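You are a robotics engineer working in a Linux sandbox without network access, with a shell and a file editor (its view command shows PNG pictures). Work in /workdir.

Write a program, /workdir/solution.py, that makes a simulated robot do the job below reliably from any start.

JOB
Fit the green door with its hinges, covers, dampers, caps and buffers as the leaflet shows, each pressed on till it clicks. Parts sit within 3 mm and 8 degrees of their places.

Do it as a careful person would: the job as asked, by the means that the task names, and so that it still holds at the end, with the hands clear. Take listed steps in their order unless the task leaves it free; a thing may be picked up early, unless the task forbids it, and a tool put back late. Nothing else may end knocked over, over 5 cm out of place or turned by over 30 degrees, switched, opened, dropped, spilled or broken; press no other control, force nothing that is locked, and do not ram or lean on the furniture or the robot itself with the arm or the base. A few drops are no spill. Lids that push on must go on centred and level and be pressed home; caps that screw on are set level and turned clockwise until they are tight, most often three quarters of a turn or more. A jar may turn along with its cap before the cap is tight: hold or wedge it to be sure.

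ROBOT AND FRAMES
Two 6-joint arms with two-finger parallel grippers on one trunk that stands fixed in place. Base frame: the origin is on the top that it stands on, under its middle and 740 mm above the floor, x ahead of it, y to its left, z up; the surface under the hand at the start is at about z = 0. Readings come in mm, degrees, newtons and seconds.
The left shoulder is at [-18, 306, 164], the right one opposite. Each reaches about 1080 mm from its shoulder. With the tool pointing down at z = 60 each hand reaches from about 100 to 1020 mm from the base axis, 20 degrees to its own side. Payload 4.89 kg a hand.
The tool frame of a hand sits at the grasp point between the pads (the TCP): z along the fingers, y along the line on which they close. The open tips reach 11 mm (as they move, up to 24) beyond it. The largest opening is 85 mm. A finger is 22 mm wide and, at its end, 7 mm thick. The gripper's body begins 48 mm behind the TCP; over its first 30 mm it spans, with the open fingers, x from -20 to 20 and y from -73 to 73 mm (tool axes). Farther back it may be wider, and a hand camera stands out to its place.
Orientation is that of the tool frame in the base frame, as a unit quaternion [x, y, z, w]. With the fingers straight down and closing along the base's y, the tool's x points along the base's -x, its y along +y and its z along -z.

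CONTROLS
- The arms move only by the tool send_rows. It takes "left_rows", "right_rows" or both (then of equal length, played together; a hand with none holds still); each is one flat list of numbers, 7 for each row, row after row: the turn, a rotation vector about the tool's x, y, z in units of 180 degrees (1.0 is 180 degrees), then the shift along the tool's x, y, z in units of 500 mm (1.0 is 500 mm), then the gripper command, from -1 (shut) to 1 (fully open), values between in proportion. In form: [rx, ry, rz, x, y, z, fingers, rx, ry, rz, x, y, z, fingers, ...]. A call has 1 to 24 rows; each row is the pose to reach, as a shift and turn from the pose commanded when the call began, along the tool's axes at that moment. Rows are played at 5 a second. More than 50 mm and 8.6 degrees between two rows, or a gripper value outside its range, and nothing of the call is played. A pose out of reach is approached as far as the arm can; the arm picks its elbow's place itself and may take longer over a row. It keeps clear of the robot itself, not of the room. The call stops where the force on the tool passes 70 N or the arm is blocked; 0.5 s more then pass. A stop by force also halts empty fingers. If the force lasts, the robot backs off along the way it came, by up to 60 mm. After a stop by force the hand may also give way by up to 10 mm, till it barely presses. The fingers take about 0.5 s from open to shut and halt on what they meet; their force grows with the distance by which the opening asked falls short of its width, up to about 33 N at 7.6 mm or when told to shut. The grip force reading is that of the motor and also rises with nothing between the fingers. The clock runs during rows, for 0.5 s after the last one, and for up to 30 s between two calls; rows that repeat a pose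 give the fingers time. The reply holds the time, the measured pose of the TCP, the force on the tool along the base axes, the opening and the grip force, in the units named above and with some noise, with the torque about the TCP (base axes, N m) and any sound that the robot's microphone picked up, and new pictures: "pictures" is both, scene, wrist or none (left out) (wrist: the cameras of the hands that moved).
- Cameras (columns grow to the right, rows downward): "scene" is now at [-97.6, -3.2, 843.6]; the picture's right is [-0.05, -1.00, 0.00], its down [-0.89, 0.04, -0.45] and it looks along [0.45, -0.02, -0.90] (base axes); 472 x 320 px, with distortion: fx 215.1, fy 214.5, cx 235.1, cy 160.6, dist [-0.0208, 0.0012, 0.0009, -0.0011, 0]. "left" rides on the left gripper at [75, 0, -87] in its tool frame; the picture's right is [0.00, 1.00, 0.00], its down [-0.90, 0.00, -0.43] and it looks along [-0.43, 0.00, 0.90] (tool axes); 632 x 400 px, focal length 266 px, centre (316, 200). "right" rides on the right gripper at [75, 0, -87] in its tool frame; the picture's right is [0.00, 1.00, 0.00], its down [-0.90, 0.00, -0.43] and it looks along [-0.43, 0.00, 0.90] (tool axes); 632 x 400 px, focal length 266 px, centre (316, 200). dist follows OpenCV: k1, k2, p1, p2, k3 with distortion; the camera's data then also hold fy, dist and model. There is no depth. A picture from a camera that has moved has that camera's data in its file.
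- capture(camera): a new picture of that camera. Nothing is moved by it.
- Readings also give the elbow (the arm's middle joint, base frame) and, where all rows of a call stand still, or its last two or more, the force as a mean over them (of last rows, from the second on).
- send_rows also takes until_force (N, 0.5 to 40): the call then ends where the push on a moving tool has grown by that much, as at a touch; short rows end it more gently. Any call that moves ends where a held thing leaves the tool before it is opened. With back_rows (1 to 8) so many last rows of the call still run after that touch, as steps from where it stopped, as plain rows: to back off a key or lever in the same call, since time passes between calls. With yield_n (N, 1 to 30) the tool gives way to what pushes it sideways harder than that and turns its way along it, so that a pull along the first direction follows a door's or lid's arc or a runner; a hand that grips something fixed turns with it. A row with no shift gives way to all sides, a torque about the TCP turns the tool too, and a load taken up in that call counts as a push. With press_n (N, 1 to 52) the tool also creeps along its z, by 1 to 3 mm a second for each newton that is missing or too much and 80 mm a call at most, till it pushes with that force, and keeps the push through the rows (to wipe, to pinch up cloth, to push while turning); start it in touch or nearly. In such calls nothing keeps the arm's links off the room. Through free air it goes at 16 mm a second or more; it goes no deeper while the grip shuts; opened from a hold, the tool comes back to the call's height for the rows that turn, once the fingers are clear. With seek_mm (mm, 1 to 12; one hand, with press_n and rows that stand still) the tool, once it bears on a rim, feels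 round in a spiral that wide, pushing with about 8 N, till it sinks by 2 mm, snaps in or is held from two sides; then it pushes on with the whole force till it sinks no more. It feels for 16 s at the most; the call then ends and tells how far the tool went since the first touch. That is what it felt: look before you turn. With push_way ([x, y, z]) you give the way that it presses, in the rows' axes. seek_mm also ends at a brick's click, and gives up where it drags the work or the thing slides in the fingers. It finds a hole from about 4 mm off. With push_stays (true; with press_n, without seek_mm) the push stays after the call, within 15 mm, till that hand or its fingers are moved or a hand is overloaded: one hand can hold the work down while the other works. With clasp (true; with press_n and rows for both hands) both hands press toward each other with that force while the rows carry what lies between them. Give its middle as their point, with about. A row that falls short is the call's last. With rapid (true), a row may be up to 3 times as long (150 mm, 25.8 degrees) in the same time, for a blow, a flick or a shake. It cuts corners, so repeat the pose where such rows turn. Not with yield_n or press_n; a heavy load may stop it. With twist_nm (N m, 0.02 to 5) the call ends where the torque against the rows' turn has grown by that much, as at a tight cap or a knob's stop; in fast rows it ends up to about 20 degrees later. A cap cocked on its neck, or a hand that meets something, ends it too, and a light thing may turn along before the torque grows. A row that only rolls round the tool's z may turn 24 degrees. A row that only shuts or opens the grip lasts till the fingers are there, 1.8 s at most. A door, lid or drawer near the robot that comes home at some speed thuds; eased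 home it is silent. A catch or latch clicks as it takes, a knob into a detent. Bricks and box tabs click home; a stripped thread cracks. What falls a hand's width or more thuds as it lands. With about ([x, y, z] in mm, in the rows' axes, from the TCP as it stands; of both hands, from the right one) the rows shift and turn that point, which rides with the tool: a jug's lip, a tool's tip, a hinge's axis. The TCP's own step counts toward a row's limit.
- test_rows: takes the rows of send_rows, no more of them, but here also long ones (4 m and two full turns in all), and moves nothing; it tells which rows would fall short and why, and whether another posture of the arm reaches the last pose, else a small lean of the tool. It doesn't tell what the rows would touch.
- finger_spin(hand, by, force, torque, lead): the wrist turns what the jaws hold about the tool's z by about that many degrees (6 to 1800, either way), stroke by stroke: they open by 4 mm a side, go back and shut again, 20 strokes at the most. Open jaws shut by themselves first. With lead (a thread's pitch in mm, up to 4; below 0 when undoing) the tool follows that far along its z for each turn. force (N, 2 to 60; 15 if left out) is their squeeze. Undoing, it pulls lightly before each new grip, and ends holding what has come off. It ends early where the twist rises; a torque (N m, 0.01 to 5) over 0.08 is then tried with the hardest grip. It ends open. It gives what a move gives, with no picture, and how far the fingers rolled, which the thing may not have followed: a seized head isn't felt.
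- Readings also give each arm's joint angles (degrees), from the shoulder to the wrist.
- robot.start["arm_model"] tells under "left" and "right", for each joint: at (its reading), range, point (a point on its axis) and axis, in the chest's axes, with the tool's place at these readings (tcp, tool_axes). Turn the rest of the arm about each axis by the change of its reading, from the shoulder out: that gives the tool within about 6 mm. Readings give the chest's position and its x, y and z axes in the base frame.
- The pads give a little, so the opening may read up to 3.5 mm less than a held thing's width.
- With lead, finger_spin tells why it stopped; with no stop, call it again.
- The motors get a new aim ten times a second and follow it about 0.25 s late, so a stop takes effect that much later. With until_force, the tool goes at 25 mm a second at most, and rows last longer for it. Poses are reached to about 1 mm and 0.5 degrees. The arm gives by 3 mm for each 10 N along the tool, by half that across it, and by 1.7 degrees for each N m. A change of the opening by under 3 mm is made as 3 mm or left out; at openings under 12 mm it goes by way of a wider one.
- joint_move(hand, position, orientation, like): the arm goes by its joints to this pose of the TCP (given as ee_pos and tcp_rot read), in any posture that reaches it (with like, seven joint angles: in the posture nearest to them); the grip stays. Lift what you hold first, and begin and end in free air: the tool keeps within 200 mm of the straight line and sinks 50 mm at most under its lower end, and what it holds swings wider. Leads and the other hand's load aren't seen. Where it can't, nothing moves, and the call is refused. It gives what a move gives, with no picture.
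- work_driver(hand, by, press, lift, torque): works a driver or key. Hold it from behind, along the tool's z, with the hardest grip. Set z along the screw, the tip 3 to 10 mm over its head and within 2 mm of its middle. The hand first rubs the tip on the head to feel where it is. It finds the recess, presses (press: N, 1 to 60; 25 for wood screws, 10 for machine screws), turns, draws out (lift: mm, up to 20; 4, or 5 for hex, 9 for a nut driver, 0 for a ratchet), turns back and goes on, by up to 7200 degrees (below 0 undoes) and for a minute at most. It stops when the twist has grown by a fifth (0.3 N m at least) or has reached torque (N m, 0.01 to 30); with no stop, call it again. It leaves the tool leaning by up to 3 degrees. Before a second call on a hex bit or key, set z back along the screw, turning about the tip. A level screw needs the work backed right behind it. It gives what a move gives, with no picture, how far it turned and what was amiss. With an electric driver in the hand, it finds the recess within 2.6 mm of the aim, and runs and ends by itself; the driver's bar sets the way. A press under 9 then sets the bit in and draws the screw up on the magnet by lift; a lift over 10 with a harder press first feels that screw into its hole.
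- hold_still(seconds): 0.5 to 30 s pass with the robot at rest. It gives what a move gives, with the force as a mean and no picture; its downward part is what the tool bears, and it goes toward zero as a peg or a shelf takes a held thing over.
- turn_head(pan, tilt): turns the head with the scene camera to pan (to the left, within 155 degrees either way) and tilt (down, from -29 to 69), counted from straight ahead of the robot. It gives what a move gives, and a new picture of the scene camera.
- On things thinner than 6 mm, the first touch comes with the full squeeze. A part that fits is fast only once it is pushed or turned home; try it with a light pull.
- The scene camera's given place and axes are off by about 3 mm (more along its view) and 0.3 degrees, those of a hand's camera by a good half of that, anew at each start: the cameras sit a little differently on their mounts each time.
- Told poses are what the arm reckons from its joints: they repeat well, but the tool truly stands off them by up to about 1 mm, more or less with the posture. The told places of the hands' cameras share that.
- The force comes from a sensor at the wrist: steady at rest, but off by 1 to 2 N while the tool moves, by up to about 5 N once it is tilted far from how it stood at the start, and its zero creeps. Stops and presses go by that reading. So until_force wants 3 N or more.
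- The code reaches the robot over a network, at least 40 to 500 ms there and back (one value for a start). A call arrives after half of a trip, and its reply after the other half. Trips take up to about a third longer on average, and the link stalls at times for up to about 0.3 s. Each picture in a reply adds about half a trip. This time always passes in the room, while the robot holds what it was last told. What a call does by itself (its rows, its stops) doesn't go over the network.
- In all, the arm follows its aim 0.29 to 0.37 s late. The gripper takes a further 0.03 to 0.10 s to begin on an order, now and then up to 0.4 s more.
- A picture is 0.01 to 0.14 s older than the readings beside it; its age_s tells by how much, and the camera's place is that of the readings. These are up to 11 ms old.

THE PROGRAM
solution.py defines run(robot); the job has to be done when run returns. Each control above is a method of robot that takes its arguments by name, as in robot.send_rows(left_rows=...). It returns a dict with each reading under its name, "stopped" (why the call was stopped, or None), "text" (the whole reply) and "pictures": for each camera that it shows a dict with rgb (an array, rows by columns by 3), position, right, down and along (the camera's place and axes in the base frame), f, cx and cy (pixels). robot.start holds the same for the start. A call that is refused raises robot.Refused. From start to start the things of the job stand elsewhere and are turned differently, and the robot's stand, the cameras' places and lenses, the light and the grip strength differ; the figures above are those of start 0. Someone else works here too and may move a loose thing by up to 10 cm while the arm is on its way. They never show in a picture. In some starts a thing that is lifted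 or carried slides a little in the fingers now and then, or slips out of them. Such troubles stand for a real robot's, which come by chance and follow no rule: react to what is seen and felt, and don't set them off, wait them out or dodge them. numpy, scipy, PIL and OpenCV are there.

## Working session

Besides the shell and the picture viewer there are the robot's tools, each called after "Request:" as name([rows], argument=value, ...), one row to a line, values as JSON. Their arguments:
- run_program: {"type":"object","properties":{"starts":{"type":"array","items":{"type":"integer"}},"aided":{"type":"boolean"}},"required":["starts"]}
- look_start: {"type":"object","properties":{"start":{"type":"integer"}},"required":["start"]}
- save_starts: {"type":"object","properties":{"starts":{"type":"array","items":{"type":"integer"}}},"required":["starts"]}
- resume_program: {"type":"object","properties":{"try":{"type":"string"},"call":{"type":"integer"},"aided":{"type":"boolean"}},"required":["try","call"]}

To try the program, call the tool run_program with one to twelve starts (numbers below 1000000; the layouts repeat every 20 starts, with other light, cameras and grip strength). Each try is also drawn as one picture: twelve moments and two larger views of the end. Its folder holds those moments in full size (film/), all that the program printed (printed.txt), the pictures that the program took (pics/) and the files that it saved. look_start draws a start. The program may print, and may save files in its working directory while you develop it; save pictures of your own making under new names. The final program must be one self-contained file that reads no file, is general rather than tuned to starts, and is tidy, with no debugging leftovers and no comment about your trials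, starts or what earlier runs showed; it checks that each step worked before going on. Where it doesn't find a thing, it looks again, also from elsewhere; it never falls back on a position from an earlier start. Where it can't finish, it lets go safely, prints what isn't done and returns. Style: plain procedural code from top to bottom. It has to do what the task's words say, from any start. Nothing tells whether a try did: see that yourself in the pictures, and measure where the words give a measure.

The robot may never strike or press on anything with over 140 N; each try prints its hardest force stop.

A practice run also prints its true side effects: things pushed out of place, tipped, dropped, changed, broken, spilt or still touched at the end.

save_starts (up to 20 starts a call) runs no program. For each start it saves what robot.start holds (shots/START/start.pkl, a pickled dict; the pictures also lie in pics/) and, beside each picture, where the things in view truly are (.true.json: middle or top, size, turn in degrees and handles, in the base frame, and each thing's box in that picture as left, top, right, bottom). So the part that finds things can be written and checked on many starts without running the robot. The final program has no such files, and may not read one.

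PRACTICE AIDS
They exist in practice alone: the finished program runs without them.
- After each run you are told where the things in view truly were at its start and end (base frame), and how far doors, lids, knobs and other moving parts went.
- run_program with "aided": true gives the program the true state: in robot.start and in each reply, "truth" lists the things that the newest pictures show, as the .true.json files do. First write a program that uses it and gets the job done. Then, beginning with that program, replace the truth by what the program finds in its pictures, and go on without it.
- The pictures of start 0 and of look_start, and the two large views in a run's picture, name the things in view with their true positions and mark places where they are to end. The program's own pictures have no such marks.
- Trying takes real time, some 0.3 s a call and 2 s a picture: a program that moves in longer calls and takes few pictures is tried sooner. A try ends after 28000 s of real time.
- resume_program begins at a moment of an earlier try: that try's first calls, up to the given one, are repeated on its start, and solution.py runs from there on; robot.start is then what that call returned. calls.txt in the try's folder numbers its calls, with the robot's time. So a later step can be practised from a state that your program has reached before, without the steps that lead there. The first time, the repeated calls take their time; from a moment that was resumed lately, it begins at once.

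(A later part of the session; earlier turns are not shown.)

```bash
cd /workdir; cat src/g_act.py src/z_run.py
```

```text
# ---------------------------------------------------------------- handling

def force(hand):
    return np.array(W.reading[hand + "_contact_force"], float)


def go(hand, pose, width=None):
    q = solve_arm(hand, pose)
    if q is None:
        raise Setback(f"the {hand} arm can't reach {np.round(pose[:3, 3])}")
    travel(hand, q, width)


def back_off(hand, way, far):
    """Draw back from something that the hand may be pressing on."""
    goal = shift(*way * far) @ tool_pose(hand)
    slide(hand, goal, 8)
    if apart(tool_pose(hand), goal)[0] > 3:
        slide(hand, goal, 8)


def ease(hand, zero):
    """Give way till the hand bears on nothing, without letting go."""
    for _ in range(3):
        extra = force(hand) - zero
        if norm(extra) < 3:
            return
        T = tool_pose(hand)
        slide(hand, shift(*0.15 * (extra + T[:3, Z] * (T[:3, Z] @ extra))) @ T, 2, rest=1)


def come_down(hand, goal, way, slow, limit):
    """Go to a pose along a way, over the last stretch by feel; tells how far short of it the hand has stopped."""
    above_it = shift(*-way * slow) @ goal
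    if slide(hand, above_it, 5, rest=1, until_force=8):
        return (goal[:3, 3] - tool_pose(hand)[:3, 3]) @ way
    settle(hand, above_it)
    slide(hand, goal, 1.5, until_force=limit)
    return (goal[:3, 3] - tool_pose(hand)[:3, 3]) @ way


def close_on(part, pose, stop):
    """From the stand-off, bring the open fingers round a part and shut them."""
    hand, goal = stop.hand, pose @ stop.grasp
    short = come_down(hand, goal, goal[:3, Z], 8, 5)
    if short > 2:
        back_off(hand, -goal[:3, Z], BACK_OFF - short)
        raise Setback(f"the fingers met something on the way to the {part.kind}")
    off = (inv(tool_pose(hand)) @ goal)[:3, 3]
    set_fingers(hand, 0, 3)
    if abs(opening(hand) - stop.width + 1) > 3:
        set_fingers(hand, stop.gape)
        back_off(hand, -goal[:3, Z], BACK_OFF)
        raise Setback(f"the fingers did not shut rightly on the {part.kind}")
    W.width[hand] = stop.width
    return shift(off[X], 0, off[Z]) @ inv(stop.grasp)


def pick_up(part, stop, views):
    hand, model = stop.hand, MODELS[part.kind]
    go(hand, part.pose @ stop.grasp @ shift(0, 0, -BACK_OFF), stop.gape)
    view = take_view(hand)
    pose, score = fit(model, part.pose, [view], COARSE[2:], blinds(part), (part.pose, 2))
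    hidden = len(edges_seen(model, part.pose, view, blinds(part))[0]) < 25
    if not hidden and (score < 0.25 or differs(part.kind, pose, part.pose) > 4):
        raise Setback(f"the {part.kind} is no longer as it was seen")
    part.pose, _ = refine(part, part.pose, views + [view], FINE)
    part.in_hand = close_on(part, part.pose, stop)
    part.lying, part.pose, W.load[hand] = part.pose, None, part
    start = tool_pose(hand)
    if slide(hand, shift(*stop.way * 0.3) @ start, 4, until_force=20) or slide(hand, shift(*stop.way) @ start, 12):
        let_go(hand, stop.gape)
        raise Setback(f"the {part.kind} did not come up freely")


def let_go(hand, gape):
    """Open the fingers and draw back; the part is taken to stay where it is."""
    part, W.load[hand] = W.load[hand], None
    part.pose, part.in_hand = tool_pose(hand) @ part.in_hand, None
    set_fingers(hand, gape)
    back_off(hand, -tool_pose(hand)[:3, Z], BACK_OFF)


def hand_over(part, giver, taker, meeting):
    """Pass the part to the other hand in the air."""
    go(giver.hand, meeting @ inv(part.in_hand))
    views = [take_view(giver.hand)]
    check_hand(giver.hand, views[0])
    pose, model = tool_pose(giver.hand) @ part.in_hand, MODELS[part.kind]
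    W.holder = giver.hand
    try:
        go(taker.hand, pose @ taker.grasp @ shift(0, 0, -BACK_OFF), min(taker.width + 14, FULL_OPEN))
    finally:
        W.holder = None
    views.append(take_view(taker.hand))
    check_grip(giver.hand)
    for view in views:
        view.boxes = view.bare
    pose, _ = fit(model, pose, views, COARSE, hold=(pose, (2, 2, 2, 1e4, 30, 1e4)), axes=views[0].tool)
    pose, _ = fit(model, pose, views[1:], FINE, hold=(pose, (15, 15, 15, 1e4, 1e4, 1e4)))
    part.in_hand = close_on(part, pose, SimpleNamespace(**{**vars(taker), "gape": W.grip[taker.hand]}))
    W.load[giver.hand], W.load[taker.hand] = None, part
    set_fingers(giver.hand, giver.width + 10)
    back_off(giver.hand, -tool_pose(giver.hand)[:3, Z], BACK_OFF)


def lay_down(part, stop):
    hand, way = stop.hand, -unit(stop.way)
    go(hand, shift(*stop.way) @ stop.pose @ inv(part.in_hand))
    check_hand(hand, take_view(hand))
    short = come_down(hand, shift(*way * 3) @ stop.pose @ inv(part.in_hand), way, 12, 4)
    if short > 12:
        back_off(hand, -way, BACK_OFF - short)
        raise Setback(f"something is in the way where the {part.kind} was to be laid")
    let_go(hand, stop.gape)


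def hold_door(worker, work_poses, kind, seat):
    """Have the other hand hold the door down, if the press would tip it."""
    if any(solve_arm(worker, pose) is None for pose in work_poses):
        raise Setback(f"the {worker} arm can't reach the seat")
    cost, pose, push = plan_hold(worker, work_poses, kind, seat)
    if cost == np.inf:
        raise Setback("the door can't be held down for that")
    if pose is None:
        return
    hand, normal = OTHER[worker], W.door[:3, Z]
    go(hand, shift(*normal * 20) @ pose, 0)
    W.holder = hand
    if not -3.5 < come_down(hand, shift(*-normal * 4) @ pose, -normal, 9, 4) - 4 < 6:
        W.door_known = False
        raise Setback("the hand did not meet the door where it was")
    way = [float(v) for v in -normal @ pose[:3, :3]]
    play(hand, [tool_pose(hand)] * 6, press_n=push, push_way=way, push_stays=True)


def leave_door():
    if W.holder is not None:
        hand, W.holder = W.holder, None
        back_off(hand, UP, 45)


def feel_in(hand, way):
    """Feel round on a rim, with a light push, for where the part goes in."""
    pose = tool_pose(hand)
    play(hand, [pose] * 3, press_n=9, seek_mm=3, push_way=[float(v) for v in way @ pose[:3, :3]])


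def press(hand, kind, zero, height):
    """Press toward the door in small steps till the part clicks, the force is ample or the door gives way."""
    way, clicks = -W.door[:3, Z], W.clicks
    for _ in range(16):
        pushing = (zero - force(hand)) @ way
        if W.clicks > clicks or pushing > (CLICK_FORCE[kind] + 14 if height() < 5 else 12) or height() < -4.5:
            return
        step = np.clip(0.25 * (CLICK_FORCE[kind] - pushing), 1, 3)
        slide(hand, shift(*way * step) @ tool_pose(hand), 1, rest=1)


def lies_on(kind, pose, seat):
    """Whether a part lies near enough to its seat to be pressed home."""
    far = 3.5 if kind in ("hinge", "buffer") else 2.3
    return any(differs(kind, pose, W.door @ seat @ shift(0, 0, up)) < far for up in range(-1, 7))


def put_on(part, stop):
    """Set the part on its seat and, where the grip allows it, press it home. Tells whether it has clicked."""
    hand, seat, clicks = stop.hand, stop.seat, W.clicks

    def tool(up, along=0.0):
        return W.door @ seat @ shift(along, 0, up) @ inv(part.in_hand)

    def height():
        return (inv(W.door @ seat) @ tool_pose(hand) @ part.in_hand)[Z, 3]

    def look_again(views):
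        check_hand(hand, views[-1])
        track_door(views, seat if len(views) > 1 else None)
        moved = differs(part.kind, W.door @ seat @ shift(0, 0, stop.lift), stop.pose)
        if differs(part.kind, part.in_hand, inv(stop.grasp)) < 1.5 and moved < 6:
            return stop
        anew = plan_leave(hand, [goal for goal in seat_goals(part.kind) if np.allclose(goal[1], seat)])
        if anew is None:
            raise Setback(f"the {part.kind} or the door has shifted")
        return anew

    go(hand, tool(stop.lift + BACK_OFF))
    stop = look_again([take_view(hand)])
    hold_door(hand, [tool(stop.lift), tool(stop.lift + BACK_OFF)], part.kind, seat)
    aside = glance(hand, tool(HOVER))
    go(hand, tool(HOVER))
    stop = look_again([aside, take_view(hand)])
    zero, down = force(hand), -W.door[:3, Z]
    come_down(hand, tool(stop.lift if stop.lift > 1 else -2), down, 14 - stop.lift, 4)
    if max(stop.lift + 2, 2.5 if part.kind == "cover" else 5) < height() < 14:
        feel_in(hand, down)
    if height() > (10 if part.kind == "hinge" else 7):
        back_off(hand, -down, BACK_OFF - height())
        raise Setback(f"the {part.kind} did not go into its seat")
    for along in PRESS_SHIFTS[part.kind] if stop.lift < 1 else ():
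        if along and W.clicks == clicks:
            slide(hand, tool(3, along / 3), 2)
            come_down(hand, tool(-2, along), down, 5, 4)
        if W.clicks == clicks:
            press(hand, part.kind, zero, height)
    ease(hand, zero)
    let_go(hand, stop.gape)
    if W.clicks == clicks:
        pose, score = fit(MODELS[part.kind], part.pose, [take_view(hand)], COARSE, blinds(part), (part.pose, 3))
        if score < 0.3 or not lies_on(part.kind, pose, seat):
            raise Setback(f"the {part.kind} is not seen to lie on its seat")
    return W.clicks > clicks


def press_home(part, seat):
    """Press a part that lies on its seat with the shut fingertips. Tells whether it has clicked."""
    plan, clicks = plan_press(part, seat), W.clicks
    if plan is None:
        raise Setback(f"no finger can get at the {part.kind}")
    (hand, pose), up = plan, W.door[:3, Z]

    def height():
        return put(inv(W.door @ seat) @ tool_pose(hand), (0, 0, tip_reach(0)))[Z] - PRESS_SPOTS[part.kind][Z]

    go(hand, shift(*up * 22) @ pose, 0)
    if W.holder is None:
        hold_door(hand, [pose, shift(*up * 22) @ pose], part.kind, seat)
    zero, lift = force(hand), max(0, (inv(W.door @ seat) @ part.pose)[Z, 3])
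    come_down(hand, shift(*-up * (lift + 2)) @ pose, -up, lift + 7, 4)
    if height() < 12:
        press(hand, part.kind, zero, height)
    back_off(hand, up, BACK_OFF)
    return W.clicks > clicks
# ---------------------------------------------------------------- the job

def begin(robot):
    W.robot, W.reading, W.clicks, W.random = robot, {}, 0, np.random.default_rng(0)
    note(robot.start)
    W.grip = {hand: min(opening(hand), FULL_OPEN) for hand in HANDS}
    W.load, W.width, W.holder = dict.fromkeys(HANDS), dict.fromkeys(HANDS), None
    W.board, W.door, W.door_known, W.bearing = None, None, False, None
    W.balked = {hand: [] for hand in HANDS}
    W.parts = [new_part(kind) for kind in KINDS for _ in SEATS[kind]]
    W.shoulder = {"left": SHOULDER, "right": put(MIRROR, SHOULDER)}
    W.mount, W.rise = {camera: np.eye(4) for camera in (*HANDS, "scene")}, np.eye(4)
    views = [make_view(camera, picture) for camera, picture in robot.start["pictures"].items()]
    W.camera = {view.camera: inv(view.tool) @ view.told for view in views if view.camera in HANDS}
    return views


def take_stock(views):
    """Find the board, the door and the parts."""
    for pan, tilt in (0, 62), (25, 55), (-25, 55), (None, None):
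        W.board, W.door = rough_board(views), rough_door(views)
        if W.board is not None or pan is None:
            break
        views = views + [make_view("scene", note(W.robot.turn_head(pan=pan, tilt=tilt))["pictures"]["scene"])]
    if W.board is None:
        raise Setback("the board can't be found")
    views = survey(SURVEY)
    find_board(views)
    if not find_door(views):
        search_door()
    W.door_known = calibrate(views) > 0.4
    find_parts(views)


def hand_with(part):
    return next((hand for hand in HANDS if W.load[hand] is part), None)


def take(part, plan, views):
    if plan.pick.hand != views[-1].camera:
        seen = part.pose
        with contextlib.suppress(NoView):
            views = inspect(part, [plan.pick.hand])
        if differs(part.kind, part.pose, seen) > 5:
            raise Setback(f"the {part.kind} is no longer as it was seen")
        part.pose = min((part.pose @ twin for twin in twins(part.kind)), key=lambda pose: apart(pose, seen)[1])
    pick_up(part, plan.pick, views)
    if plan.meeting is not None:
        hand_over(part, plan.pick, plan.place, plan.meeting)


def put_aside(part, views=None, on_door=True):
    """Bring a part to where there is room round it."""
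    hand = hand_with(part)
    if hand is None:
        plan = plan_carry(part, rest_goals(part, part.pose, on_door))
        if plan is None:
            raise Setback(f"the fingers can't get at a {part.kind}")
        take(part, plan, views)
        stop = plan.place
    else:
        stop = (plan_leave(hand, rest_goals(part, part.lying, on_door))
                or plan_leave(hand, rest_goals(part, DOWN @ part.in_hand, on_door)))
        if stop is None:
            raise Setback(f"there is no place to lay the {part.kind}")
    lay_down(part, stop)


def confirm(part, seat, clicked):
    """See whether a part that was pressed on sits at its place."""
    hand = min(HANDS, key=lambda hand: norm(tool_pose(hand)[:3, 3] - middle_of(part)) + 200 * (hand == W.holder))
    leave_door()
    part.pose = W.door @ seat
    view = take_view(hand)
    pose, score = fit(MODELS[part.kind], part.pose, [view], FINE, blinds(part), (part.pose, 5))
    if not clicked or score < 0.3 or differs(part.kind, pose, part.pose) > 2.5:
        track_door(inspect(part))
        if differs(part.kind, part.pose, W.door @ seat) > (4 if clicked else 2):
            raise Setback(f"the {part.kind} does not sit at its place")
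        part.presses += 1
        if not clicked and part.presses < 3:
            raise Setback(f"the {part.kind} has not clicked")
    part.seat, part.pose = seat, W.door @ seat
    W.balked = {hand: [] for hand in HANDS}


def work_on(part):
    """Take the next steps with a part, from whatever state it is in."""
    if not W.door_known:
        search_door()
    hand = hand_with(part)
    if hand is not None:
        check_hand(hand, take_view(hand))
        stop = plan_leave(hand, seat_goals(part.kind)) if part.setbacks % 3 else None
        if stop is None:
            return put_aside(part)
    else:
        if part.pose is None:
            search_part(part)
        views = inspect(part)
        seat = next((seat for _, seat, _ in seat_goals(part.kind) if lies_on(part.kind, part.pose, seat)), None)
        if seat is not None and part.setbacks % 4 != 3:
            return confirm(part, seat, press_home(part, seat))
        plan = plan_carry(part, seat_goals(part.kind))
        if plan is None:
            part.setbacks += 1
            return put_aside(part, views)
        take(part, plan, views)
        stop = plan.place
    confirm(part, stop.seat, put_on(part, stop) or press_home(part, stop.seat))


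def clear_work_room():
    """Move those parts away that the hinges would come to lie over."""
    for part in W.parts:
        if part.kind != "hinge" and part.pose is not None and box_gap(part_boxes([part]), work_boxes()) < 12:
            put_aside(part, inspect(part), on_door=False)


def attempt(step, *arguments):
    """Try a step; after a setback, say so and take the holding hand off the door."""
    try:
        step(*arguments)
        return True
    except (Setback, W.robot.Refused) as trouble:
        print(f"Setback: {trouble}.")
        with contextlib.suppress(Setback, W.robot.Refused):
            leave_door()
        return False


def fit_parts():
    for kind in KINDS:
        while todo := [part for part in W.parts if part.kind == kind and part.seat is None]:
            part = next((p for p in W.load.values() if p is not None), min(todo, key=lambda p: p.setbacks // 4))
            if part.setbacks > 16:
                return
            if part.kind != kind:
                part.setbacks += not attempt(put_aside, part, None, False)
            elif not attempt(work_on, part):
                part.setbacks += 1


def withdraw(hand):
    """Lay down what the hand still holds and raise it clear of the work."""
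    if W.load[hand] is not None:
        put_aside(W.load[hand])
    make_way(hand, (put(W.door, [(x, 0, 0) for x in (-120, 0, 120)]), np.full(3, 150.0)))


def run(robot):
    views = begin(robot)
    if attempt(take_stock, views) or attempt(take_stock, views):
        attempt(clear_work_room)
        fit_parts()
        for hand in HANDS:
            attempt(withdraw, hand)
    missing = [part.kind for part in W.parts if part.seat is None]
    print("Not fitted: " + ", ".join(missing) + "." if missing else "All parts are fitted.")
```

```bash
cd /workdir; cat src/c_arm.py; cat w/hooks.py; cat w/lg.sh
```

```text
# ---------------------------------------------------------------- the arms

# The left arm; the right one is its mirror image.
SHOULDER = np.array([60.0, 420, 164])
UPPER_ARM, FOREARM, SIDE_STEP, WRIST, TOOL = 425.0, 392.0, 134.0, 100.0, 242.0
JOINT_LOW = np.array([-100.0, -75, 12, -20, 22, -171])
JOINT_HIGH = np.array([150.0, 105, 157, 265, 158, 171])
MIRROR = np.diag([1.0, -1, 1, 1])
FULL_OPEN = 85.0

# Balls round each link: their middles in the link's frame, and their radii.
LINK_BALLS = [
    [(0, 0, -150, 88), (0, 0, -100, 77), (0, 0, -50, 77), (0, 0, 5, 77)] + [(0, -s, 0, 77) for s in (50, 100, 155)],
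    [(0, -138, z, 62 if z < 100 else 52) for z in range(50, 400, 45)]
    + [(0, -s, UPPER_ARM, 58) for s in (7, 55, 105, 150)],
    [(0, -7, z, 42) for z in range(70, 380, 38)] + [(0, -s, FOREARM, 43) for s in (-15, 20, 60, 100)],
    [(x, 0, 0, 43) for x in (-12, 25, 65, 105)],
    [(0, 0, z, 42) for z in (-262, -225, -195, -165, -140, -118)],
]
RADII = np.array([ball[3] for link in LINK_BALLS for ball in link], float)
LINK_OF = np.array([i for i, link in enumerate(LINK_BALLS) for _ in link])


def tip_reach(opening):
    """How far the fingertips stand beyond the tool's origin."""
    return math.sqrt(57.15 ** 2 - (opening / 2 - 5.35) ** 2) - 32.7


def gripper_boxes(opening):
    half, tip = opening / 2, tip_reach(opening)

    def link(y0, z0, y1, z1, thickness, width):
        length = math.hypot(y1 - y0, z1 - z0)
        return shift(0, y0, z0) @ turn(X, math.degrees(math.atan2(y0 - y1, z1 - z0))) @ box(
            -width / 2, width / 2, -thickness / 2, thickness / 2, -5, length + 5)

    elbow = np.interp(opening, (0, 23, 50, 85), (54, 58, 61, 63)), np.interp(opening, (0, 85), (-62, -85))
    finger = np.array([
        box(-11, 11, half, half + 6.5, tip - 38, tip), box(-10.5, 10.5, half + 6.5, half + 13, tip - 38, tip - 6),
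        box(-14, 14, half + 1, half + 31, tip - 52, tip - 38),
        link(half + 25, tip - 47, *elbow, 14, 26), link(half + 7.5, tip - 48, 13, -80, 12, 39)])
    body = [box(-16, 16, -42, 42, -102, -47), box(-36, 36, -36, 36, -156, -102), box(-57, -30, -18, 18, -119, -81),
            box(61, 96, -16, 16, -114, -82), box(36, 66, -8, 8, -126, -102)]
    return np.concatenate([finger, turn(Z, 180) @ finger, body])


def hand_balls(opening, load=None):
    """Balls round the gripper and the part that it carries, in the tool's frame."""
    half, tip = opening / 2, tip_reach(opening)
    balls = [(0, 0, -75, 36), (78, 0, -98, 26), (48, 0, -114, 16), (-43, 0, -100, 28)]
    for side in (-1, 1):
        balls += [(0, side * 48, -70, 27), (0, side * (half + 17), tip - 48, 24),
                  (0, side * (half + 6), tip - 24, 15), (0, side * (half + 4), tip - 7, 14)]
    if load is not None:
        m = MODELS[load.kind]
        cells = np.floor((m.at - m.middle) / 24 + 0.5)
        for cell in np.unique(cells, axis=0):
            points = m.at[(cells == cell).all(1)]
            middle = (points.min(0) + points.max(0)) / 2
            balls.append((*put(load.in_hand, middle), norm(points - middle, axis=1).max()))
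    return np.array(balls)


def link_frames(hand, q):
    q = np.asarray(q, float)
    base = shift(*SHOULDER) @ turn(Z, -q[..., 0])
    upper = base @ turn(Y, q[..., 1])
    fore = upper @ shift(0, 0, UPPER_ARM) @ turn(Y, q[..., 2])
    wrist = fore @ shift(0, -SIDE_STEP, FOREARM) @ turn(Y, -q[..., 3])
    tool = wrist @ shift(WRIST, 0, 0) @ turn(X, q[..., 4] - 90) @ turn(Z, q[..., 5]) @ DOWN @ shift(0, 0, TOOL)
    frames = [base, upper, fore, wrist, tool]
    return frames if hand == "left" else [MIRROR @ f for f in frames[:4]] + [MIRROR @ tool @ MIRROR]


def solve_arm(hand, T, limits=True):
    """The joint angles for a tool pose, or None."""
    if hand == "right":
        T = MIRROR @ T @ MIRROR
    wrist = T[:3, 3] - TOOL * T[:3, Z] - SHOULDER
    out = math.hypot(wrist[X], wrist[Y])
    if out < SIDE_STEP + (30 if limits else 0):
        return None
    swing = -math.degrees(math.atan2(wrist[Y], wrist[X]) + math.asin(SIDE_STEP / out))
    M = turn(Z, swing) @ T @ DOWN
    pitch = math.atan2(M[0, 2], M[2, 2])
    x = math.sqrt(out ** 2 - SIDE_STEP ** 2) - WRIST * math.cos(pitch)
    z = wrist[Z] + WRIST * math.sin(pitch)
    c = (x * x + z * z - UPPER_ARM ** 2 - FOREARM ** 2) / (2 * UPPER_ARM * FOREARM)
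    if abs(c) > 1:
        return None
    elbow = math.acos(c)
    lift = math.atan2(x, z) - math.atan2(FOREARM * math.sin(elbow), UPPER_ARM + FOREARM * c)
    q = np.r_[swing, np.degrees([lift, elbow, lift + elbow - pitch, math.acos(np.clip(M[1, 2], -1, 1)),
                                 math.atan2(M[1, 0], M[1, 1])])]
    if q[0] < JOINT_LOW[0] - 30:
        q[0] += 360
    return q if not limits or ((q > JOINT_LOW) & (q < JOINT_HIGH)).all() else None


def arm_balls(hand, q, extra):
    """Middles and radii of the balls round an arm and its hand, for one or many postures."""
    frames = link_frames(hand, q)
    local = [np.array(link, float) for link in LINK_BALLS] + [extra]
    middles = [b[:, :3] @ f[..., :3, :3].swapaxes(-1, -2) + f[..., None, :3, 3]
               for b, f in zip(local, frames + frames[-1:])]
    return np.concatenate(middles, -2), np.r_[RADII, extra[:, 3]]


def ball_gap(a, ra, b, rb):
    squares = (a * a).sum(-1)[..., None] + (b * b).sum(-1)[..., None, :] - 2 * a @ b.swapaxes(-1, -2)
    return (np.sqrt(np.maximum(squares, 0)) - ra[:, None] - rb).min((-1, -2))


def arm_gap(hand, q, extra, boxes, other=None, hand_too=True):
    """The least gap of an arm from the boxes, itself, the other arm's balls and postures that it has balked at."""
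    middles, radii = arm_balls(hand, q, extra)
    link = np.r_[LINK_OF, np.full(len(extra), 5)]
    moving = (link > 0) & ((link < 5) | hand_too)
    gap = (point_gaps(middles[..., moving, :], boxes).min(-1) - radii[moving]).min(-1)
    for near, far in ((link <= 1, link >= 3), (link == 2, link == 5)):
        gap = np.minimum(gap, ball_gap(middles[..., near, :], radii[near], middles[..., far, :], radii[far]))
    if other is not None:
        gap = np.minimum(gap, ball_gap(middles, radii, *other) - 8)
    for balked in W.balked[hand]:
        gap = np.minimum(gap, 2 * np.abs(q - balked).max(-1))
    return gap


def tool_pose(hand):
    T = shift(*W.reading[hand + "_ee_pos"])
    T[:3, :3] = Rotation.from_quat(W.reading[hand + "_tcp_rot"]).as_matrix()
    return T


def posture(hand):
    q = solve_arm(hand, tool_pose(hand), limits=False)
    read = np.delete(W.reading[hand + "_joint angles"], 2)
    return read if q is None or np.abs(q - read).max() > 5 else q


def opening(hand):
    return W.reading[hand + "_opening"]


def standing_balls(hand):
    return arm_balls(hand, posture(hand), hand_balls(opening(hand), W.load[hand]))


@functools.cache
def base_balls(hand, count=4):
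    """The part of an arm that stays where it is, however the arm moves; with more balls, its shoulder at rest too."""
    middles, radii = arm_balls(hand, RESTS[6], hand_balls(0))
    return middles[:count], radii[:count]


# ---------------------------------------------------------------- moving

def note(reading):
    W.reading = {**W.reading, "heard": None, **reading}
    W.clicks += str(reading.get("heard")).count("snap") + str(reading.get("heard")).count("click")
    return W.reading


def check_grip(hand):
    """Notice when a part is no longer between the fingers."""
    part = W.load[hand]
    if part is not None and opening(hand) < min(W.width[hand] - 4, 5):
        part.near, part.in_hand, W.load[hand] = tool_pose(hand)[:3, 3], None, None
        raise Setback(f"the {part.kind} has slipped from the fingers")


def play(hand, poses, **options):
    """Send the poses as rows. Tells why the hand was stopped, if it was."""
    poses = list(poses)
    while poses:
        back, rows, last = inv(tool_pose(hand)), [], None
        while poses and len(rows) < 24 * 7:
            step = back @ poses[0]
            vector = rotation_vector(step)
            if rows and norm(vector) > 150:
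                break
            rows += [*vector / 180, *step[:3, 3] / 500, W.grip[hand] / FULL_OPEN * 2 - 1]
            last = poses.pop(0)
        stopped = note(W.robot.send_rows(**{hand + "_rows": [float(v) for v in rows]}, **options))["stopped"]
        check_grip(hand)
        if not stopped and "press_n" not in options and apart(tool_pose(hand), last)[0] > 10:
            W.balked[hand] += [q for q in [solve_arm(hand, (poses or [last])[-1])] if q is not None]
            stopped = "it fell short"
        if stopped:
            return stopped
    return None


def line(start, goal, step=30.0):
    distance, degrees = apart(start, goal)
    count = max(1, math.ceil(distance / step), math.ceil(degrees / 7))
    vector, way = rotation_vector(inv(start) @ goal), goal[:3, 3] - start[:3, 3]
    return [shift(*way * k / count) @ start @ spin(vector * k / count) for k in range(1, count + 1)]


def slide(hand, goal, step=30.0, rest=0, **options):
    """Move the tool in a straight line."""
    return play(hand, line(tool_pose(hand), goal, step) + [goal] * rest, **options)


def settle(hand, goal, tolerance=0.3):
    """Take out what is left of the error at a pose."""
    for _ in range(3):
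        distance, degrees = apart(tool_pose(hand), goal)
        if distance < tolerance and degrees < 0.4:
            return
        slide(hand, goal, rest=1)


def set_fingers(hand, width, rows=2):
    W.grip[hand] = min(max(width, 0.0), FULL_OPEN)
    play(hand, [tool_pose(hand)] * rows)


def between(a, b, step=3.0):
    count = max(1, math.ceil(np.abs((b - a) * (1.5, 1.5, 1.3, 1, 1, 0.5)).max() / step))
    return a + np.outer(np.arange(1, count + 1) / count, b - a)


def find_path(hand, start, goal, extra, boxes, other):
    """Postures with free straight ways between them: direct, over the top, or by two random trees."""
    ends = arm_gap(hand, np.array([start, goal]), extra, boxes, other)
    end_tips = link_frames(hand, np.array([start, goal]))[-1][:, :3, 3]

    def free(a, b):
        q = between(a, b)
        from_ends = norm(link_frames(hand, q)[-1][:, None, :3, 3] - end_tips, axis=2)
        wanted = np.minimum(14, (ends - 2 + 0.12 * from_ends).min(1))
        return (arm_gap(hand, q, extra, boxes, other) > wanted).all()

    def shortened(path):
        short = [path[0]]
        while len(path) > 1:
            k = next((k for k in range(len(path) - 1, 1, -1) if free(path[0], path[k])), 1)
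            short.append(path[k])
            path = path[k:]
        return short

    for rise in (0, 30, 70, 130, 200):
        high = [solve_arm(hand, shift(0, 0, rise) @ link_frames(hand, q)[-1]) for q in (start, goal)]
        path = [start, *(q for q in high if rise and q is not None), goal]
        if all(free(a, b) for a, b in zip(path, path[1:])):
            return shortened(path)
    low = np.maximum(np.minimum(start, goal) - (50, 45, 45, 60, 45, 40), JOINT_LOW)
    high = np.minimum(np.maximum(start, goal) + (50, 20, 40, 60, 45, 40), JOINT_HIGH)
    trees = [[[start]], [[goal]]]
    for k in range(1500):
        aim = W.random.uniform(low, high)
        for tree in trees[k % 2], trees[1 - k % 2]:
            branch = min(tree, key=lambda b: norm(b[-1] - aim))
            if tree is trees[k % 2]:
                aim = branch[-1] + (aim - branch[-1]) * min(1, W.random.uniform(8, 45) / norm(aim - branch[-1]))
            if not free(branch[-1], aim):
                break
            tree.append(branch + [aim])
        else:
            return shortened(trees[0][-1] + trees[1][-1][-2::-1])
    return None


def travel(hand, goal, width=None):
    """Bring an arm to a posture through free air; the other arm makes way unless it holds the door."""
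    width = W.grip[hand] if width is None else width
    extra = hand_balls(opening(hand), W.load[hand])
    if W.load[hand] is None:
        extra = np.concatenate([extra, hand_balls(width)[4:]])
    boxes = scene_boxes()
    if arm_gap(hand, goal, extra[:1], boxes, hand_too=False) < 0:
        raise Setback(f"there is no room for the {hand} arm")
    make_way(OTHER[hand], arm_balls(hand, goal, extra), 65)
    if ball_gap(*arm_balls(hand, goal, extra), *standing_balls(OTHER[hand])) < 4 and W.holder is None:
        W.balked[hand].append(goal)
        raise Setback(f"the {OTHER[hand]} arm can't get out of the way")
    path = find_path(hand, posture(hand), goal, extra, boxes, standing_balls(OTHER[hand]))
    if path is None and W.holder is None:
        alone = find_path(hand, posture(hand), goal, extra, boxes, base_balls(OTHER[hand]))
        if alone is not None:
            way = np.concatenate([between(a, b, 12) for a, b in zip(alone, alone[1:])])
            middles, radii = arm_balls(hand, way, extra)
            make_way(OTHER[hand], (middles.reshape(-1, 3), np.tile(radii, len(way))))
            path = find_path(hand, posture(hand), goal, extra, boxes, standing_balls(OTHER[hand]))
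    if path is None:
        raise Setback(f"the {hand} arm finds no free way")
    W.grip[hand] = width
    follow(hand, path)


def follow(hand, path):
    poses = []
    for a, b in zip(path, path[1:]):
        for step in (8, 6, 4.5, 3.5, 2.5, 1.5, 0.8):
            piece = link_frames(hand, np.vstack([a, between(a, b, step)]))[-1]
            moves = inv(piece[:-1]) @ piece[1:]
            if norm(moves[:, :3, 3], axis=1).max() < 45 and norm(rotation_vector(moves), axis=1).max() < 8:
                break
        poses += list(piece[1:])
    stopped = play(hand, poses)
    if stopped:
        raise Setback(f"the {hand} arm did not get where it was sent: {stopped}")


RESTS = [np.array([swing, lift, elbow, lift + elbow, 90, 0.0])
         for swing in (-25, -10, 10, 35, 60, 100, 135) for lift, elbow in ((-5, 110), (-25, 120), (-40, 135))]


def make_way(hand, balls, room=30):
    """Put an idle arm to rest where it is clear of these balls."""
    if hand == W.holder or ball_gap(*standing_balls(hand), *balls) > room - 8:
        return
    start, boxes, other = posture(hand), scene_boxes(), standing_balls(OTHER[hand])
    extra = hand_balls(opening(hand), W.load[hand])
    rests = np.array([np.r_[rest[:5], start[5]] for rest in RESTS]).clip(JOINT_LOW, JOINT_HIGH)
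    gaps = ball_gap(*arm_balls(hand, rests, extra), *balls)
    costs = np.abs(rests - start).max(1) + 20 * np.maximum(room - gaps, 0) + 0.4 * np.maximum(150 - gaps, 0)
    usable = (arm_gap(hand, rests, extra, boxes, other) > 14) & (gaps > ball_gap(*standing_balls(hand), *balls) + 3)
    for rest in rests[usable][np.argsort(costs[usable])][:4]:
        path = find_path(hand, start, rest, extra, boxes, other)
        if path is not None:
            return follow(hand, path)


# ---------------------------------------------------------------- dev hooks
import pickle, time, traceback, base64
DEV = SimpleNamespace(views=[], tag="", log=[], t0=time.time(), calls=0, resume=None)
class Counting:
    def __init__(s, robot): s._r = robot; s.start = robot.start; s.Refused = robot.Refused
    def __getattr__(s, name):
        def call(**k):
            r = getattr(s._r, name)(**k)
            DEV.calls += 1
            st = r.get("stopped")
            if st and "has grown" not in st and "changed by as much" not in st and "touch" not in st or k.get("seek_mm"):
                print(f"  <c{DEV.calls}> {st} | {r['text'][:260] if k.get('seek_mm') else ''}".replace("\n", " "))
            if r.get("heard") and r["heard"] != "snap": print(f"  <c{DEV.calls}> heard {r['heard']}")
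            DEV.reply = r
            return r
        return call
_take_view = take_view
def take_view(camera):
    view = _take_view(camera)
    d = {k: v for k, v in vars(view).items() if k not in ("image", "rgb")}
    d.update(png=cv2.imencode(".png", view.rgb)[1], tag=DEV.tag, truth=DEV.reply.get("truth"), time=W.reading["time_s"],
             opening=opening(camera) if camera in HANDS else None, state=pickle.dumps(dev_state()))
    view.number = len(DEV.views)
    DEV.views.append(d)
    return view
def dev_state():
    s = {k: v for k, v in vars(W).items() if k not in ("robot", "reading")}
    s["reading"] = {k: v for k, v in W.reading.items() if k not in ("pictures", "text", "truth", "arm_model")}
    return s
def dev_save():
    pickle.dump({"views": DEV.views, "log": DEV.log, "state": dev_state()}, open("dev.pkl", "wb"))
_run, _begin = run, begin
def begin(robot):
    return _begin(robot if isinstance(robot, Counting) else Counting(robot))
def run(robot):
    import builtins, io
    np.set_printoptions(precision=2, suppress=True, linewidth=170)
    log, short = open("log.txt", "w"), []
    def both(*a):
        text = " ".join(map(str, a)); log.write(text + "\n"); log.flush()
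        if not text.startswith(" "): builtins.print(text[:1500])
    globals()["print"] = both
    try:
        if DEV.resume:
            vars(W).update(pickle.loads(base64.b64decode(DEV.resume))); W.robot = Counting(robot); note(robot.start)
            DEV.calls = DEV.first
            (globals().get("experiment") or fit_parts)()
            print("left:", [part.kind for part in W.parts if part.seat is None])
        else:
            (globals().get("experiment") or _run)(robot)
    except Exception:
        print(traceback.format_exc())
    dev_save()
    print("dev: sim", W.reading["time_s"], "real", round(time.time() - DEV.t0), "cpu", round(time.process_time()), "views", len(DEV.views))
def _brief(v):
    if isinstance(v, np.ndarray) and v.shape == (4, 4):
        return f"{v[:3, 3].round(1)}{Rotation.from_matrix(v[:3, :3]).as_euler('ZYX', degrees=True).round(1)}".replace("  ", " ").replace("[ ", "[").replace(" ]", "]")
    if isinstance(v, (float, np.floating)): return f"{v:.2f}"
    if isinstance(v, tuple): return "(" + ", ".join(map(_brief, v)) + ")"
    return str(v) if isinstance(v, (str, bool, int, np.bool_, type(None))) else "."
def trace(name, before=None, after=None):
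    f = globals()[name]
    def g(*a, **k):
        b = before(*a, **k) if before else None
        r = f(*a, **k)
        if after is not False:
            print(f"  [{W.reading['time_s']:.0f} c{DEV.calls} v{len(DEV.views)-1}] {name} {after(r, b, *a, **k) if after else _brief(r)}")
        return r
    globals()[name] = g
def _stop(s): return f"{s.hand[0]} w{s.width:.0f}/{s.gape:.0f} t{angle((s.pose @ s.grasp)[:3, 2], -UP):.0f} at {s.grasp[:3, 3].round(0)} room {s.cost:.0f}" + (f" lift {s.lift:.0f}" if s.lift > .1 else "")
def _plan(r, b, part, goals):
    what = part.kind + (" to seat" if goals and goals[0][1] is not None else " ASIDE")
    if r is None: return f"{what} NONE cpu {time.process_time() - b:.0f}"
    return f"{what} c{r.cost:.0f} {_stop(r.pick)} -> {_stop(r.place)} {r.place.pose[:2, 3].round()}{' HANDOVER' * (r.meeting is not None)} cpu {time.process_time() - b:.0f}"
def _checkpoint(part):
    DEV.tag = part.kind
    DEV.log.append(("state", DEV.calls, pickle.dumps(dev_state())))
    print(f" == {part.kind} c{DEV.calls} t{W.reading['time_s']:.0f} setbacks {part.setbacks}")
    if time.time() - DEV.t0 > 2600: raise RuntimeError("dev time limit")
trace("work_on", _checkpoint, False)
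trace("plan_carry", lambda *a, **k: time.process_time(), _plan)
trace("plan_leave", None, lambda r, b, *a: r and _stop(r))
trace("track_door", lambda *a: W.door, lambda r, b, v, seat=None: f"{r:.2f} d{_brief(inv(b @ (np.eye(4) if seat is None else seat)) @ W.door @ (np.eye(4) if seat is None else seat))}")
trace("check_hand", lambda h, v: W.load[h].in_hand, lambda r, b, h, v: f"{r:.2f} o{opening(h)} d{_brief(inv(b) @ W.load[h].in_hand)}{_true(v, W.load[h])}")
trace("inspect", lambda p, *a: p.pose, lambda r, b, p, *a: f"{p.kind} {r[0].camera[0]} {_brief(p.pose)} moved {differs(p.kind, b, p.pose):.1f} m{refine(p, p.pose, r)[1]:.2f}")
trace("come_down", None, lambda r, b, h, *a: f"{h[0]} short {r:.1f}")
trace("feel_in", lambda h, w: tool_pose(h), lambda r, b, h, w: f"moved {(tool_pose(h) - b)[:3, 3].round(1)}")
trace("press", lambda h, k, z, height: (height(), W.clicks), lambda r, b, h, k, z, height: f"{b[0]:.1f}->{height():.1f} f{(force(h) - z).round(0)} clicks {W.clicks - b[1]}")
trace("close_on", None, lambda r, b, p, pose, stop: f"o{opening(stop.hand)} f{force(stop.hand).round(0)}")
trace("hold_door", None, lambda r, b, *a: f"{W.holder and (put(inv(W.door), put(tool_pose(W.holder), (0, 0, tip_reach(0)))).round(1), force(W.holder).round(0))}".replace("array", ""))
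trace("calibrate", None, lambda r, b, v: f"{r:.2f} door {_brief(W.door)} rise {W.rise[2, 3]:.1f}")
trace("search_door", None, lambda r, b: _brief(W.door))
trace("search_part", None, lambda r, b, p: _brief(p.pose))
trace("take_stock", None, lambda r, b, v: " ".join(f"{p.kind[:3]}{None if p.pose is None else middle_of(p).round()}" for p in W.parts))
trace("confirm", None, lambda r, b, p, seat, c: f"{p.kind} DONE clicked {c}")
def _short(r, b, hand, poses, **o):
    q = W.balked[hand][-1] if W.balked[hand] else None
    e = hand_balls(opening(hand), W.load[hand])
    keep, W.balked[hand] = W.balked[hand], []
    g = arm_gap(hand, posture(hand), e, scene_boxes(), standing_balls(OTHER[hand])); W.balked[hand] = keep
    return f"{hand} at {posture(hand).round()} gap {g:.0f} goal {None if q is None else q.round()} other {posture(OTHER[hand]).round()}"
_play = play
def play(hand, poses, **o):
    r = _play(hand, poses, **o)
    if r == "it fell short": print(f"  <c{DEV.calls}> SHORT", _short(r, None, hand, poses))
    return r
def _true(view, part):
    if not DEV.reply.get("truth"): return ""
    mine = put(view.tool @ part.in_hand, MODELS[part.kind].middle)
    c = min((np.array(o["centre"], float) for o in DEV.reply["truth"] if "centre" in o), key=lambda c: norm(c - mine))
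    return f" true-mine(tool) {((c - mine) @ view.tool[:3, :3]).round(1)}"
#!/bin/bash
# lg.sh RUN pattern
grep -E "$2" /workdir/runs/$1/log.txt | sed -E 's/^ +//; s/ c[0-9]+ v/ v/; s/\. /\ /g; s/\.\]/]/g; s/-0([] ])/0\1/g; s/ +/ /g; s/true-mine\(tool\)/err/' | cut -c1-${3:-170}
```

```bash
cd /workdir; cat w/dev.py w/v4.py w/t9.py; grep -n "^def \|^[A-Z_]* = " src/d_tparts.py; cat resume.sh
```

```text
import sys,pickle,json,time,glob,os
sys.path.insert(0,'/workdir/w')
SRC=sorted(glob.glob('/workdir/src/[a-z]_*.py'))
for f in SRC: exec(compile(open(f).read(),f,'exec'))
from mont import mont
np.set_printoptions(precision=2,suppress=True,linewidth=170)
def truth(s):
    out={}
    for f in glob.glob(f'/workdir/shots/{s%20}/pics/*.true.json'):
        for o in json.load(open(f))['things']: out[(o['name'],tuple(o['centre']))]=o
    return list(out.values())
def load_start(s):
    return begin(SimpleNamespace(start=pickle.load(open(f'/workdir/shots/{s}/start.pkl','rb'))))
def load_run(name):
    d=pickle.load(open(f'/workdir/runs/{name}/dev.pkl','rb'))
    s=int(name.split('start')[1])
    if not hasattr(W,'camera'): load_start(s%20)
    for k,v in d['state'].items(): setattr(W,k,v)
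    views=[]
    for i,x in enumerate(d['views']):
        v=SimpleNamespace(**x); v.rgb=cv2.imdecode(x['png'],1); v.image=cv2.GaussianBlur(v.rgb.astype(np.float32),(0,0),0.6); v.number=i; views.append(v)
    return views,d['log']
def draw(kind,T,view,size=260,r=None,boxes=NO_BOXES,gamma=0.7,dots=True):
    m=MODELS[kind]; e=edges_seen(m,T,view,boxes)
    uv=project(view,put(T,m.points))[0]
    c=(uv.min(0)+uv.max(0))/2; r=r or (uv.max(0)-uv.min(0)).max()/2+10; sc=size/(2*r)
    A=np.array([[sc,0,size/2-c[0]*sc],[0,sc,size/2-c[1]*sc]])
    im=cv2.warpAffine(view.rgb,A,(size,size),flags=cv2.INTER_CUBIC)
    im=(255*(im/255.)**gamma).astype(np.uint8)
    if dots and len(e[0]):
        for p in project(view,put(T,e[1]))[0]@A[:,:2].T+A[:,2]: cv2.circle(im,(int(round(p[0])),int(round(p[1]))),1,(255,0,255),-1)
    return im
def at_view(v):
    vars(W).update(pickle.loads(v.state))
def draw2(kind,T,view,size=310,boxes=NO_BOXES,gamma=0.6):
    m=MODELS[kind]; e=edges_seen(m,T,view,boxes)
    uv=project(view,put(T,m.points))[0]
    c=(uv.min(0)+uv.max(0))/2; r=(uv.max(0)-uv.min(0)).max()/2+10; sc=size/(2*r)
    A=np.array([[sc,0,size/2-c[0]*sc],[0,sc,size/2-c[1]*sc]])
    im=(255*(cv2.warpAffine(view.rgb,A,(size,size),flags=cv2.INTER_CUBIC)/255.)**gamma).astype(np.uint8)
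    if len(e[0]):
        off,clear,_,_=edge_offsets(m,T,view,e,1.5); g=clear*np.exp(-0.5*(off/0.7)**2)
        for p,x in zip(project(view,put(T,e[1]))[0]@A[:,:2].T+A[:,2],g): cv2.circle(im,(int(round(p[0])),int(round(p[1]))),1,(0,0,255) if x>0.6 else (255,255,0) if x>0.3 else (255,0,0),-1)
    return im
def sheet(ims,cols=5):
    ims=ims+[np.zeros_like(ims[0])]*(-len(ims)%cols)
    cv2.imwrite('/tmp/o.png',np.vstack([np.hstack(ims[i:i+cols]) for i in range(0,len(ims),cols)])[...,::-1])
def inhand(v,check=True):
    at_view(v); p=W.load[v.camera]
    if check: check_hand(v.camera,v)
    return draw2(p.kind,v.tool@p.in_hand,SimpleNamespace(**{**vars(v),'boxes':v.bare}))
def inspected(views,n,kind):
    at_view(views[n]); v=views[n]
    p=min((p for p in W.parts if p.kind==kind and p.pose is not None and p.seat is None),key=lambda p:norm(project(v,p.pose[:3,3])[0]-v.centre))
    globals()['look_round']=lambda *a: views[n-1:n+1]
    inspect(p); return [draw2(kind,p.pose,x,boxes=blinds(p)) for x in views[n-1:n+1]]
# replay inspects and in-hand checks of a run with the present code
exec(open('/workdir/w/dev.py').read())
import re
def br(v): return f"{v[:3,3].round(1)}{Rotation.from_matrix(v[:3,:3]).as_euler('ZYX',degrees=True).round(1)}".replace("  "," ").replace("[ ","[").replace(" ]","]")
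for run in sys.argv[2:]:
    views,log=load_run(run)
    for line in open(f'/workdir/runs/{run}/log.txt'):
        m=re.match(r'\s+\[\d+ c\d+ v(\d+)\] (inspect|check_hand) (.*)',line)
        if not m or m[2][0] not in sys.argv[1]: continue
        n=int(m[1]); at_view(views[n]); t=time.time()
        if m[2]=='inspect':
            kind=m[3].split()[0]; xyz=np.array(re.search(r'\[(.*?)\]',m[3])[1].split(),float)
            p=min((p for p in W.parts if p.kind==kind and p.pose is not None),key=lambda p:norm(p.pose[:3,3]-xyz))
            look_round=lambda *a: views[n-1:n+1]
            try: inspect(p); print(n,kind,br(p.pose),middle_of(p).round(1),f"{refine(p,p.pose,views[n-1:n+1])[1]:.2f} {time.time()-t:.1f}s | was",m[3].split(' ',2)[2].replace('moved','mv'))
            except Setback as e: print(n,kind,e)
        else:
            h=views[n].camera; b=W.load[h].in_hand; s=check_hand(h,views[n])
            v=views[n]; p=W.load[h]
            def err(T):
                mine=put(v.tool@T,MODELS[p.kind].middle)
                return '' if not v.truth else ((min((np.array(o['centre']) for o in v.truth),key=lambda c:norm(c-mine))-mine)@v.tool[:3,:3]).round(1)
            print(n,p.kind,f"{s:.2f}",br(inv(b)@p.in_hand),'err',err(b),'->',err(p.in_hand),f'{time.time()-t:.1f}s')
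exec(open('/workdir/w/dev.py').read())
def brief(s): return f"{s.hand[0]}w{s.width:.0f}t{angle((s.pose@s.grasp)[:3,2],-UP):.0f}"+(f"L{s.lift:.0f}" if s.lift>.1 else "")
def load_state(s):
    load_start(s); st=pickle.load(open(f'/workdir/w/state{s}.pkl','rb')); old=st.pop('parts')
    for k in ('board','door','mount','camera','rise'): setattr(W,k,st[k])
    for p,o in zip(W.parts,old):
        p.pose=o.pose
        if p.kind=='buffer': p.pose=min((p.pose@turn(Z,a) for a in range(0,180)),key=lambda T:abs(T[2,1]))
if __name__=='__main__' and sys.argv[0].endswith('t9.py'):
  for s in map(int,sys.argv[1:]):
    load_state(s); print('--',s,[p.kind for p in W.parts if p.kind!='hinge' and box_gap(part_boxes([p]),work_boxes())<12])
    for kind in KINDS:
        for p in [p for p in W.parts if p.kind==kind]:
            t=time.time()
            pl=plan_carry(p,seat_goals(kind))
            if pl is None:
                site=make_site(kind,p.pose,scene_boxes(p),PICK_GAPES); n=[len(good_stops([site],h,3)) for h in HANDS]
                t1=time.time()-t
                pl=plan_carry(p,rest_goals(p,p.pose,True))
                print('\n  ',kind,middle_of(p).round(),'NONE',n,round(t1),'aside:',pl and (round(pl.cost),brief(pl.pick),brief(pl.place),pl.place.pose[:3,3].round()),round(time.time()-t))
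                seat=free_seats(kind)[0]
            else:
                print(f" {kind[:3]} c{pl.cost:.0f} {brief(pl.pick)}{'>' if pl.meeting is None else '=H='}{brief(pl.place)} {time.time()-t:.0f}s",end=';',flush=True)
                seat=pl.place.seat
            p.seat=seat; p.pose=W.door@seat
    print()
3:KINDS = ("hinge", "cover", "damper", "cap", "buffer")
4:TILTS = [turn(X, 0), turn(X, 20), turn(X, -20), turn(Y, 20), turn(Y, -20)]
8:SEARCH = {
20:def neutral(image):
25:def colour_map(kind, image, scale):
49:def find_seeds(kind, views, frame, half_x, half_y, count):
81:def best_views(views, point, count):
94:def cut_out(view, point, radius, scale):
104:def edge_maps(image):
115:def body_map(kind, patch):
119:def body_points(kind):
126:def colour_share(kind, pose, views, boxes=NO_BOXES):
137:def rough_poses(kind, seed, views, attitudes, count):
169:def twins(kind):
174:def differs(kind, A, B):
180:def ground_boxes():
184:def blinds(part=None):
189:def merit(kind, pose, score, views, part=None):
199:def locate(kind, seed, views, part=None):
#!/bin/bash
# resume.sh RUN CALL [experiment.py]
cd /workdir
python3 - "$1" "$2" <<'P'
import pickle,sys,base64
d=pickle.load(open(f'runs/{sys.argv[1]}/dev.pkl','rb'))
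s=[e for e in d['log'] if e[0]=='state' and e[1]==int(sys.argv[2])][-1]
open('w/resume.py','w').write(f'DEV.resume={base64.b64encode(s[2])!r}\nDEV.first={s[1]}\n')
P
./build.sh dev w/resume.py $3
```

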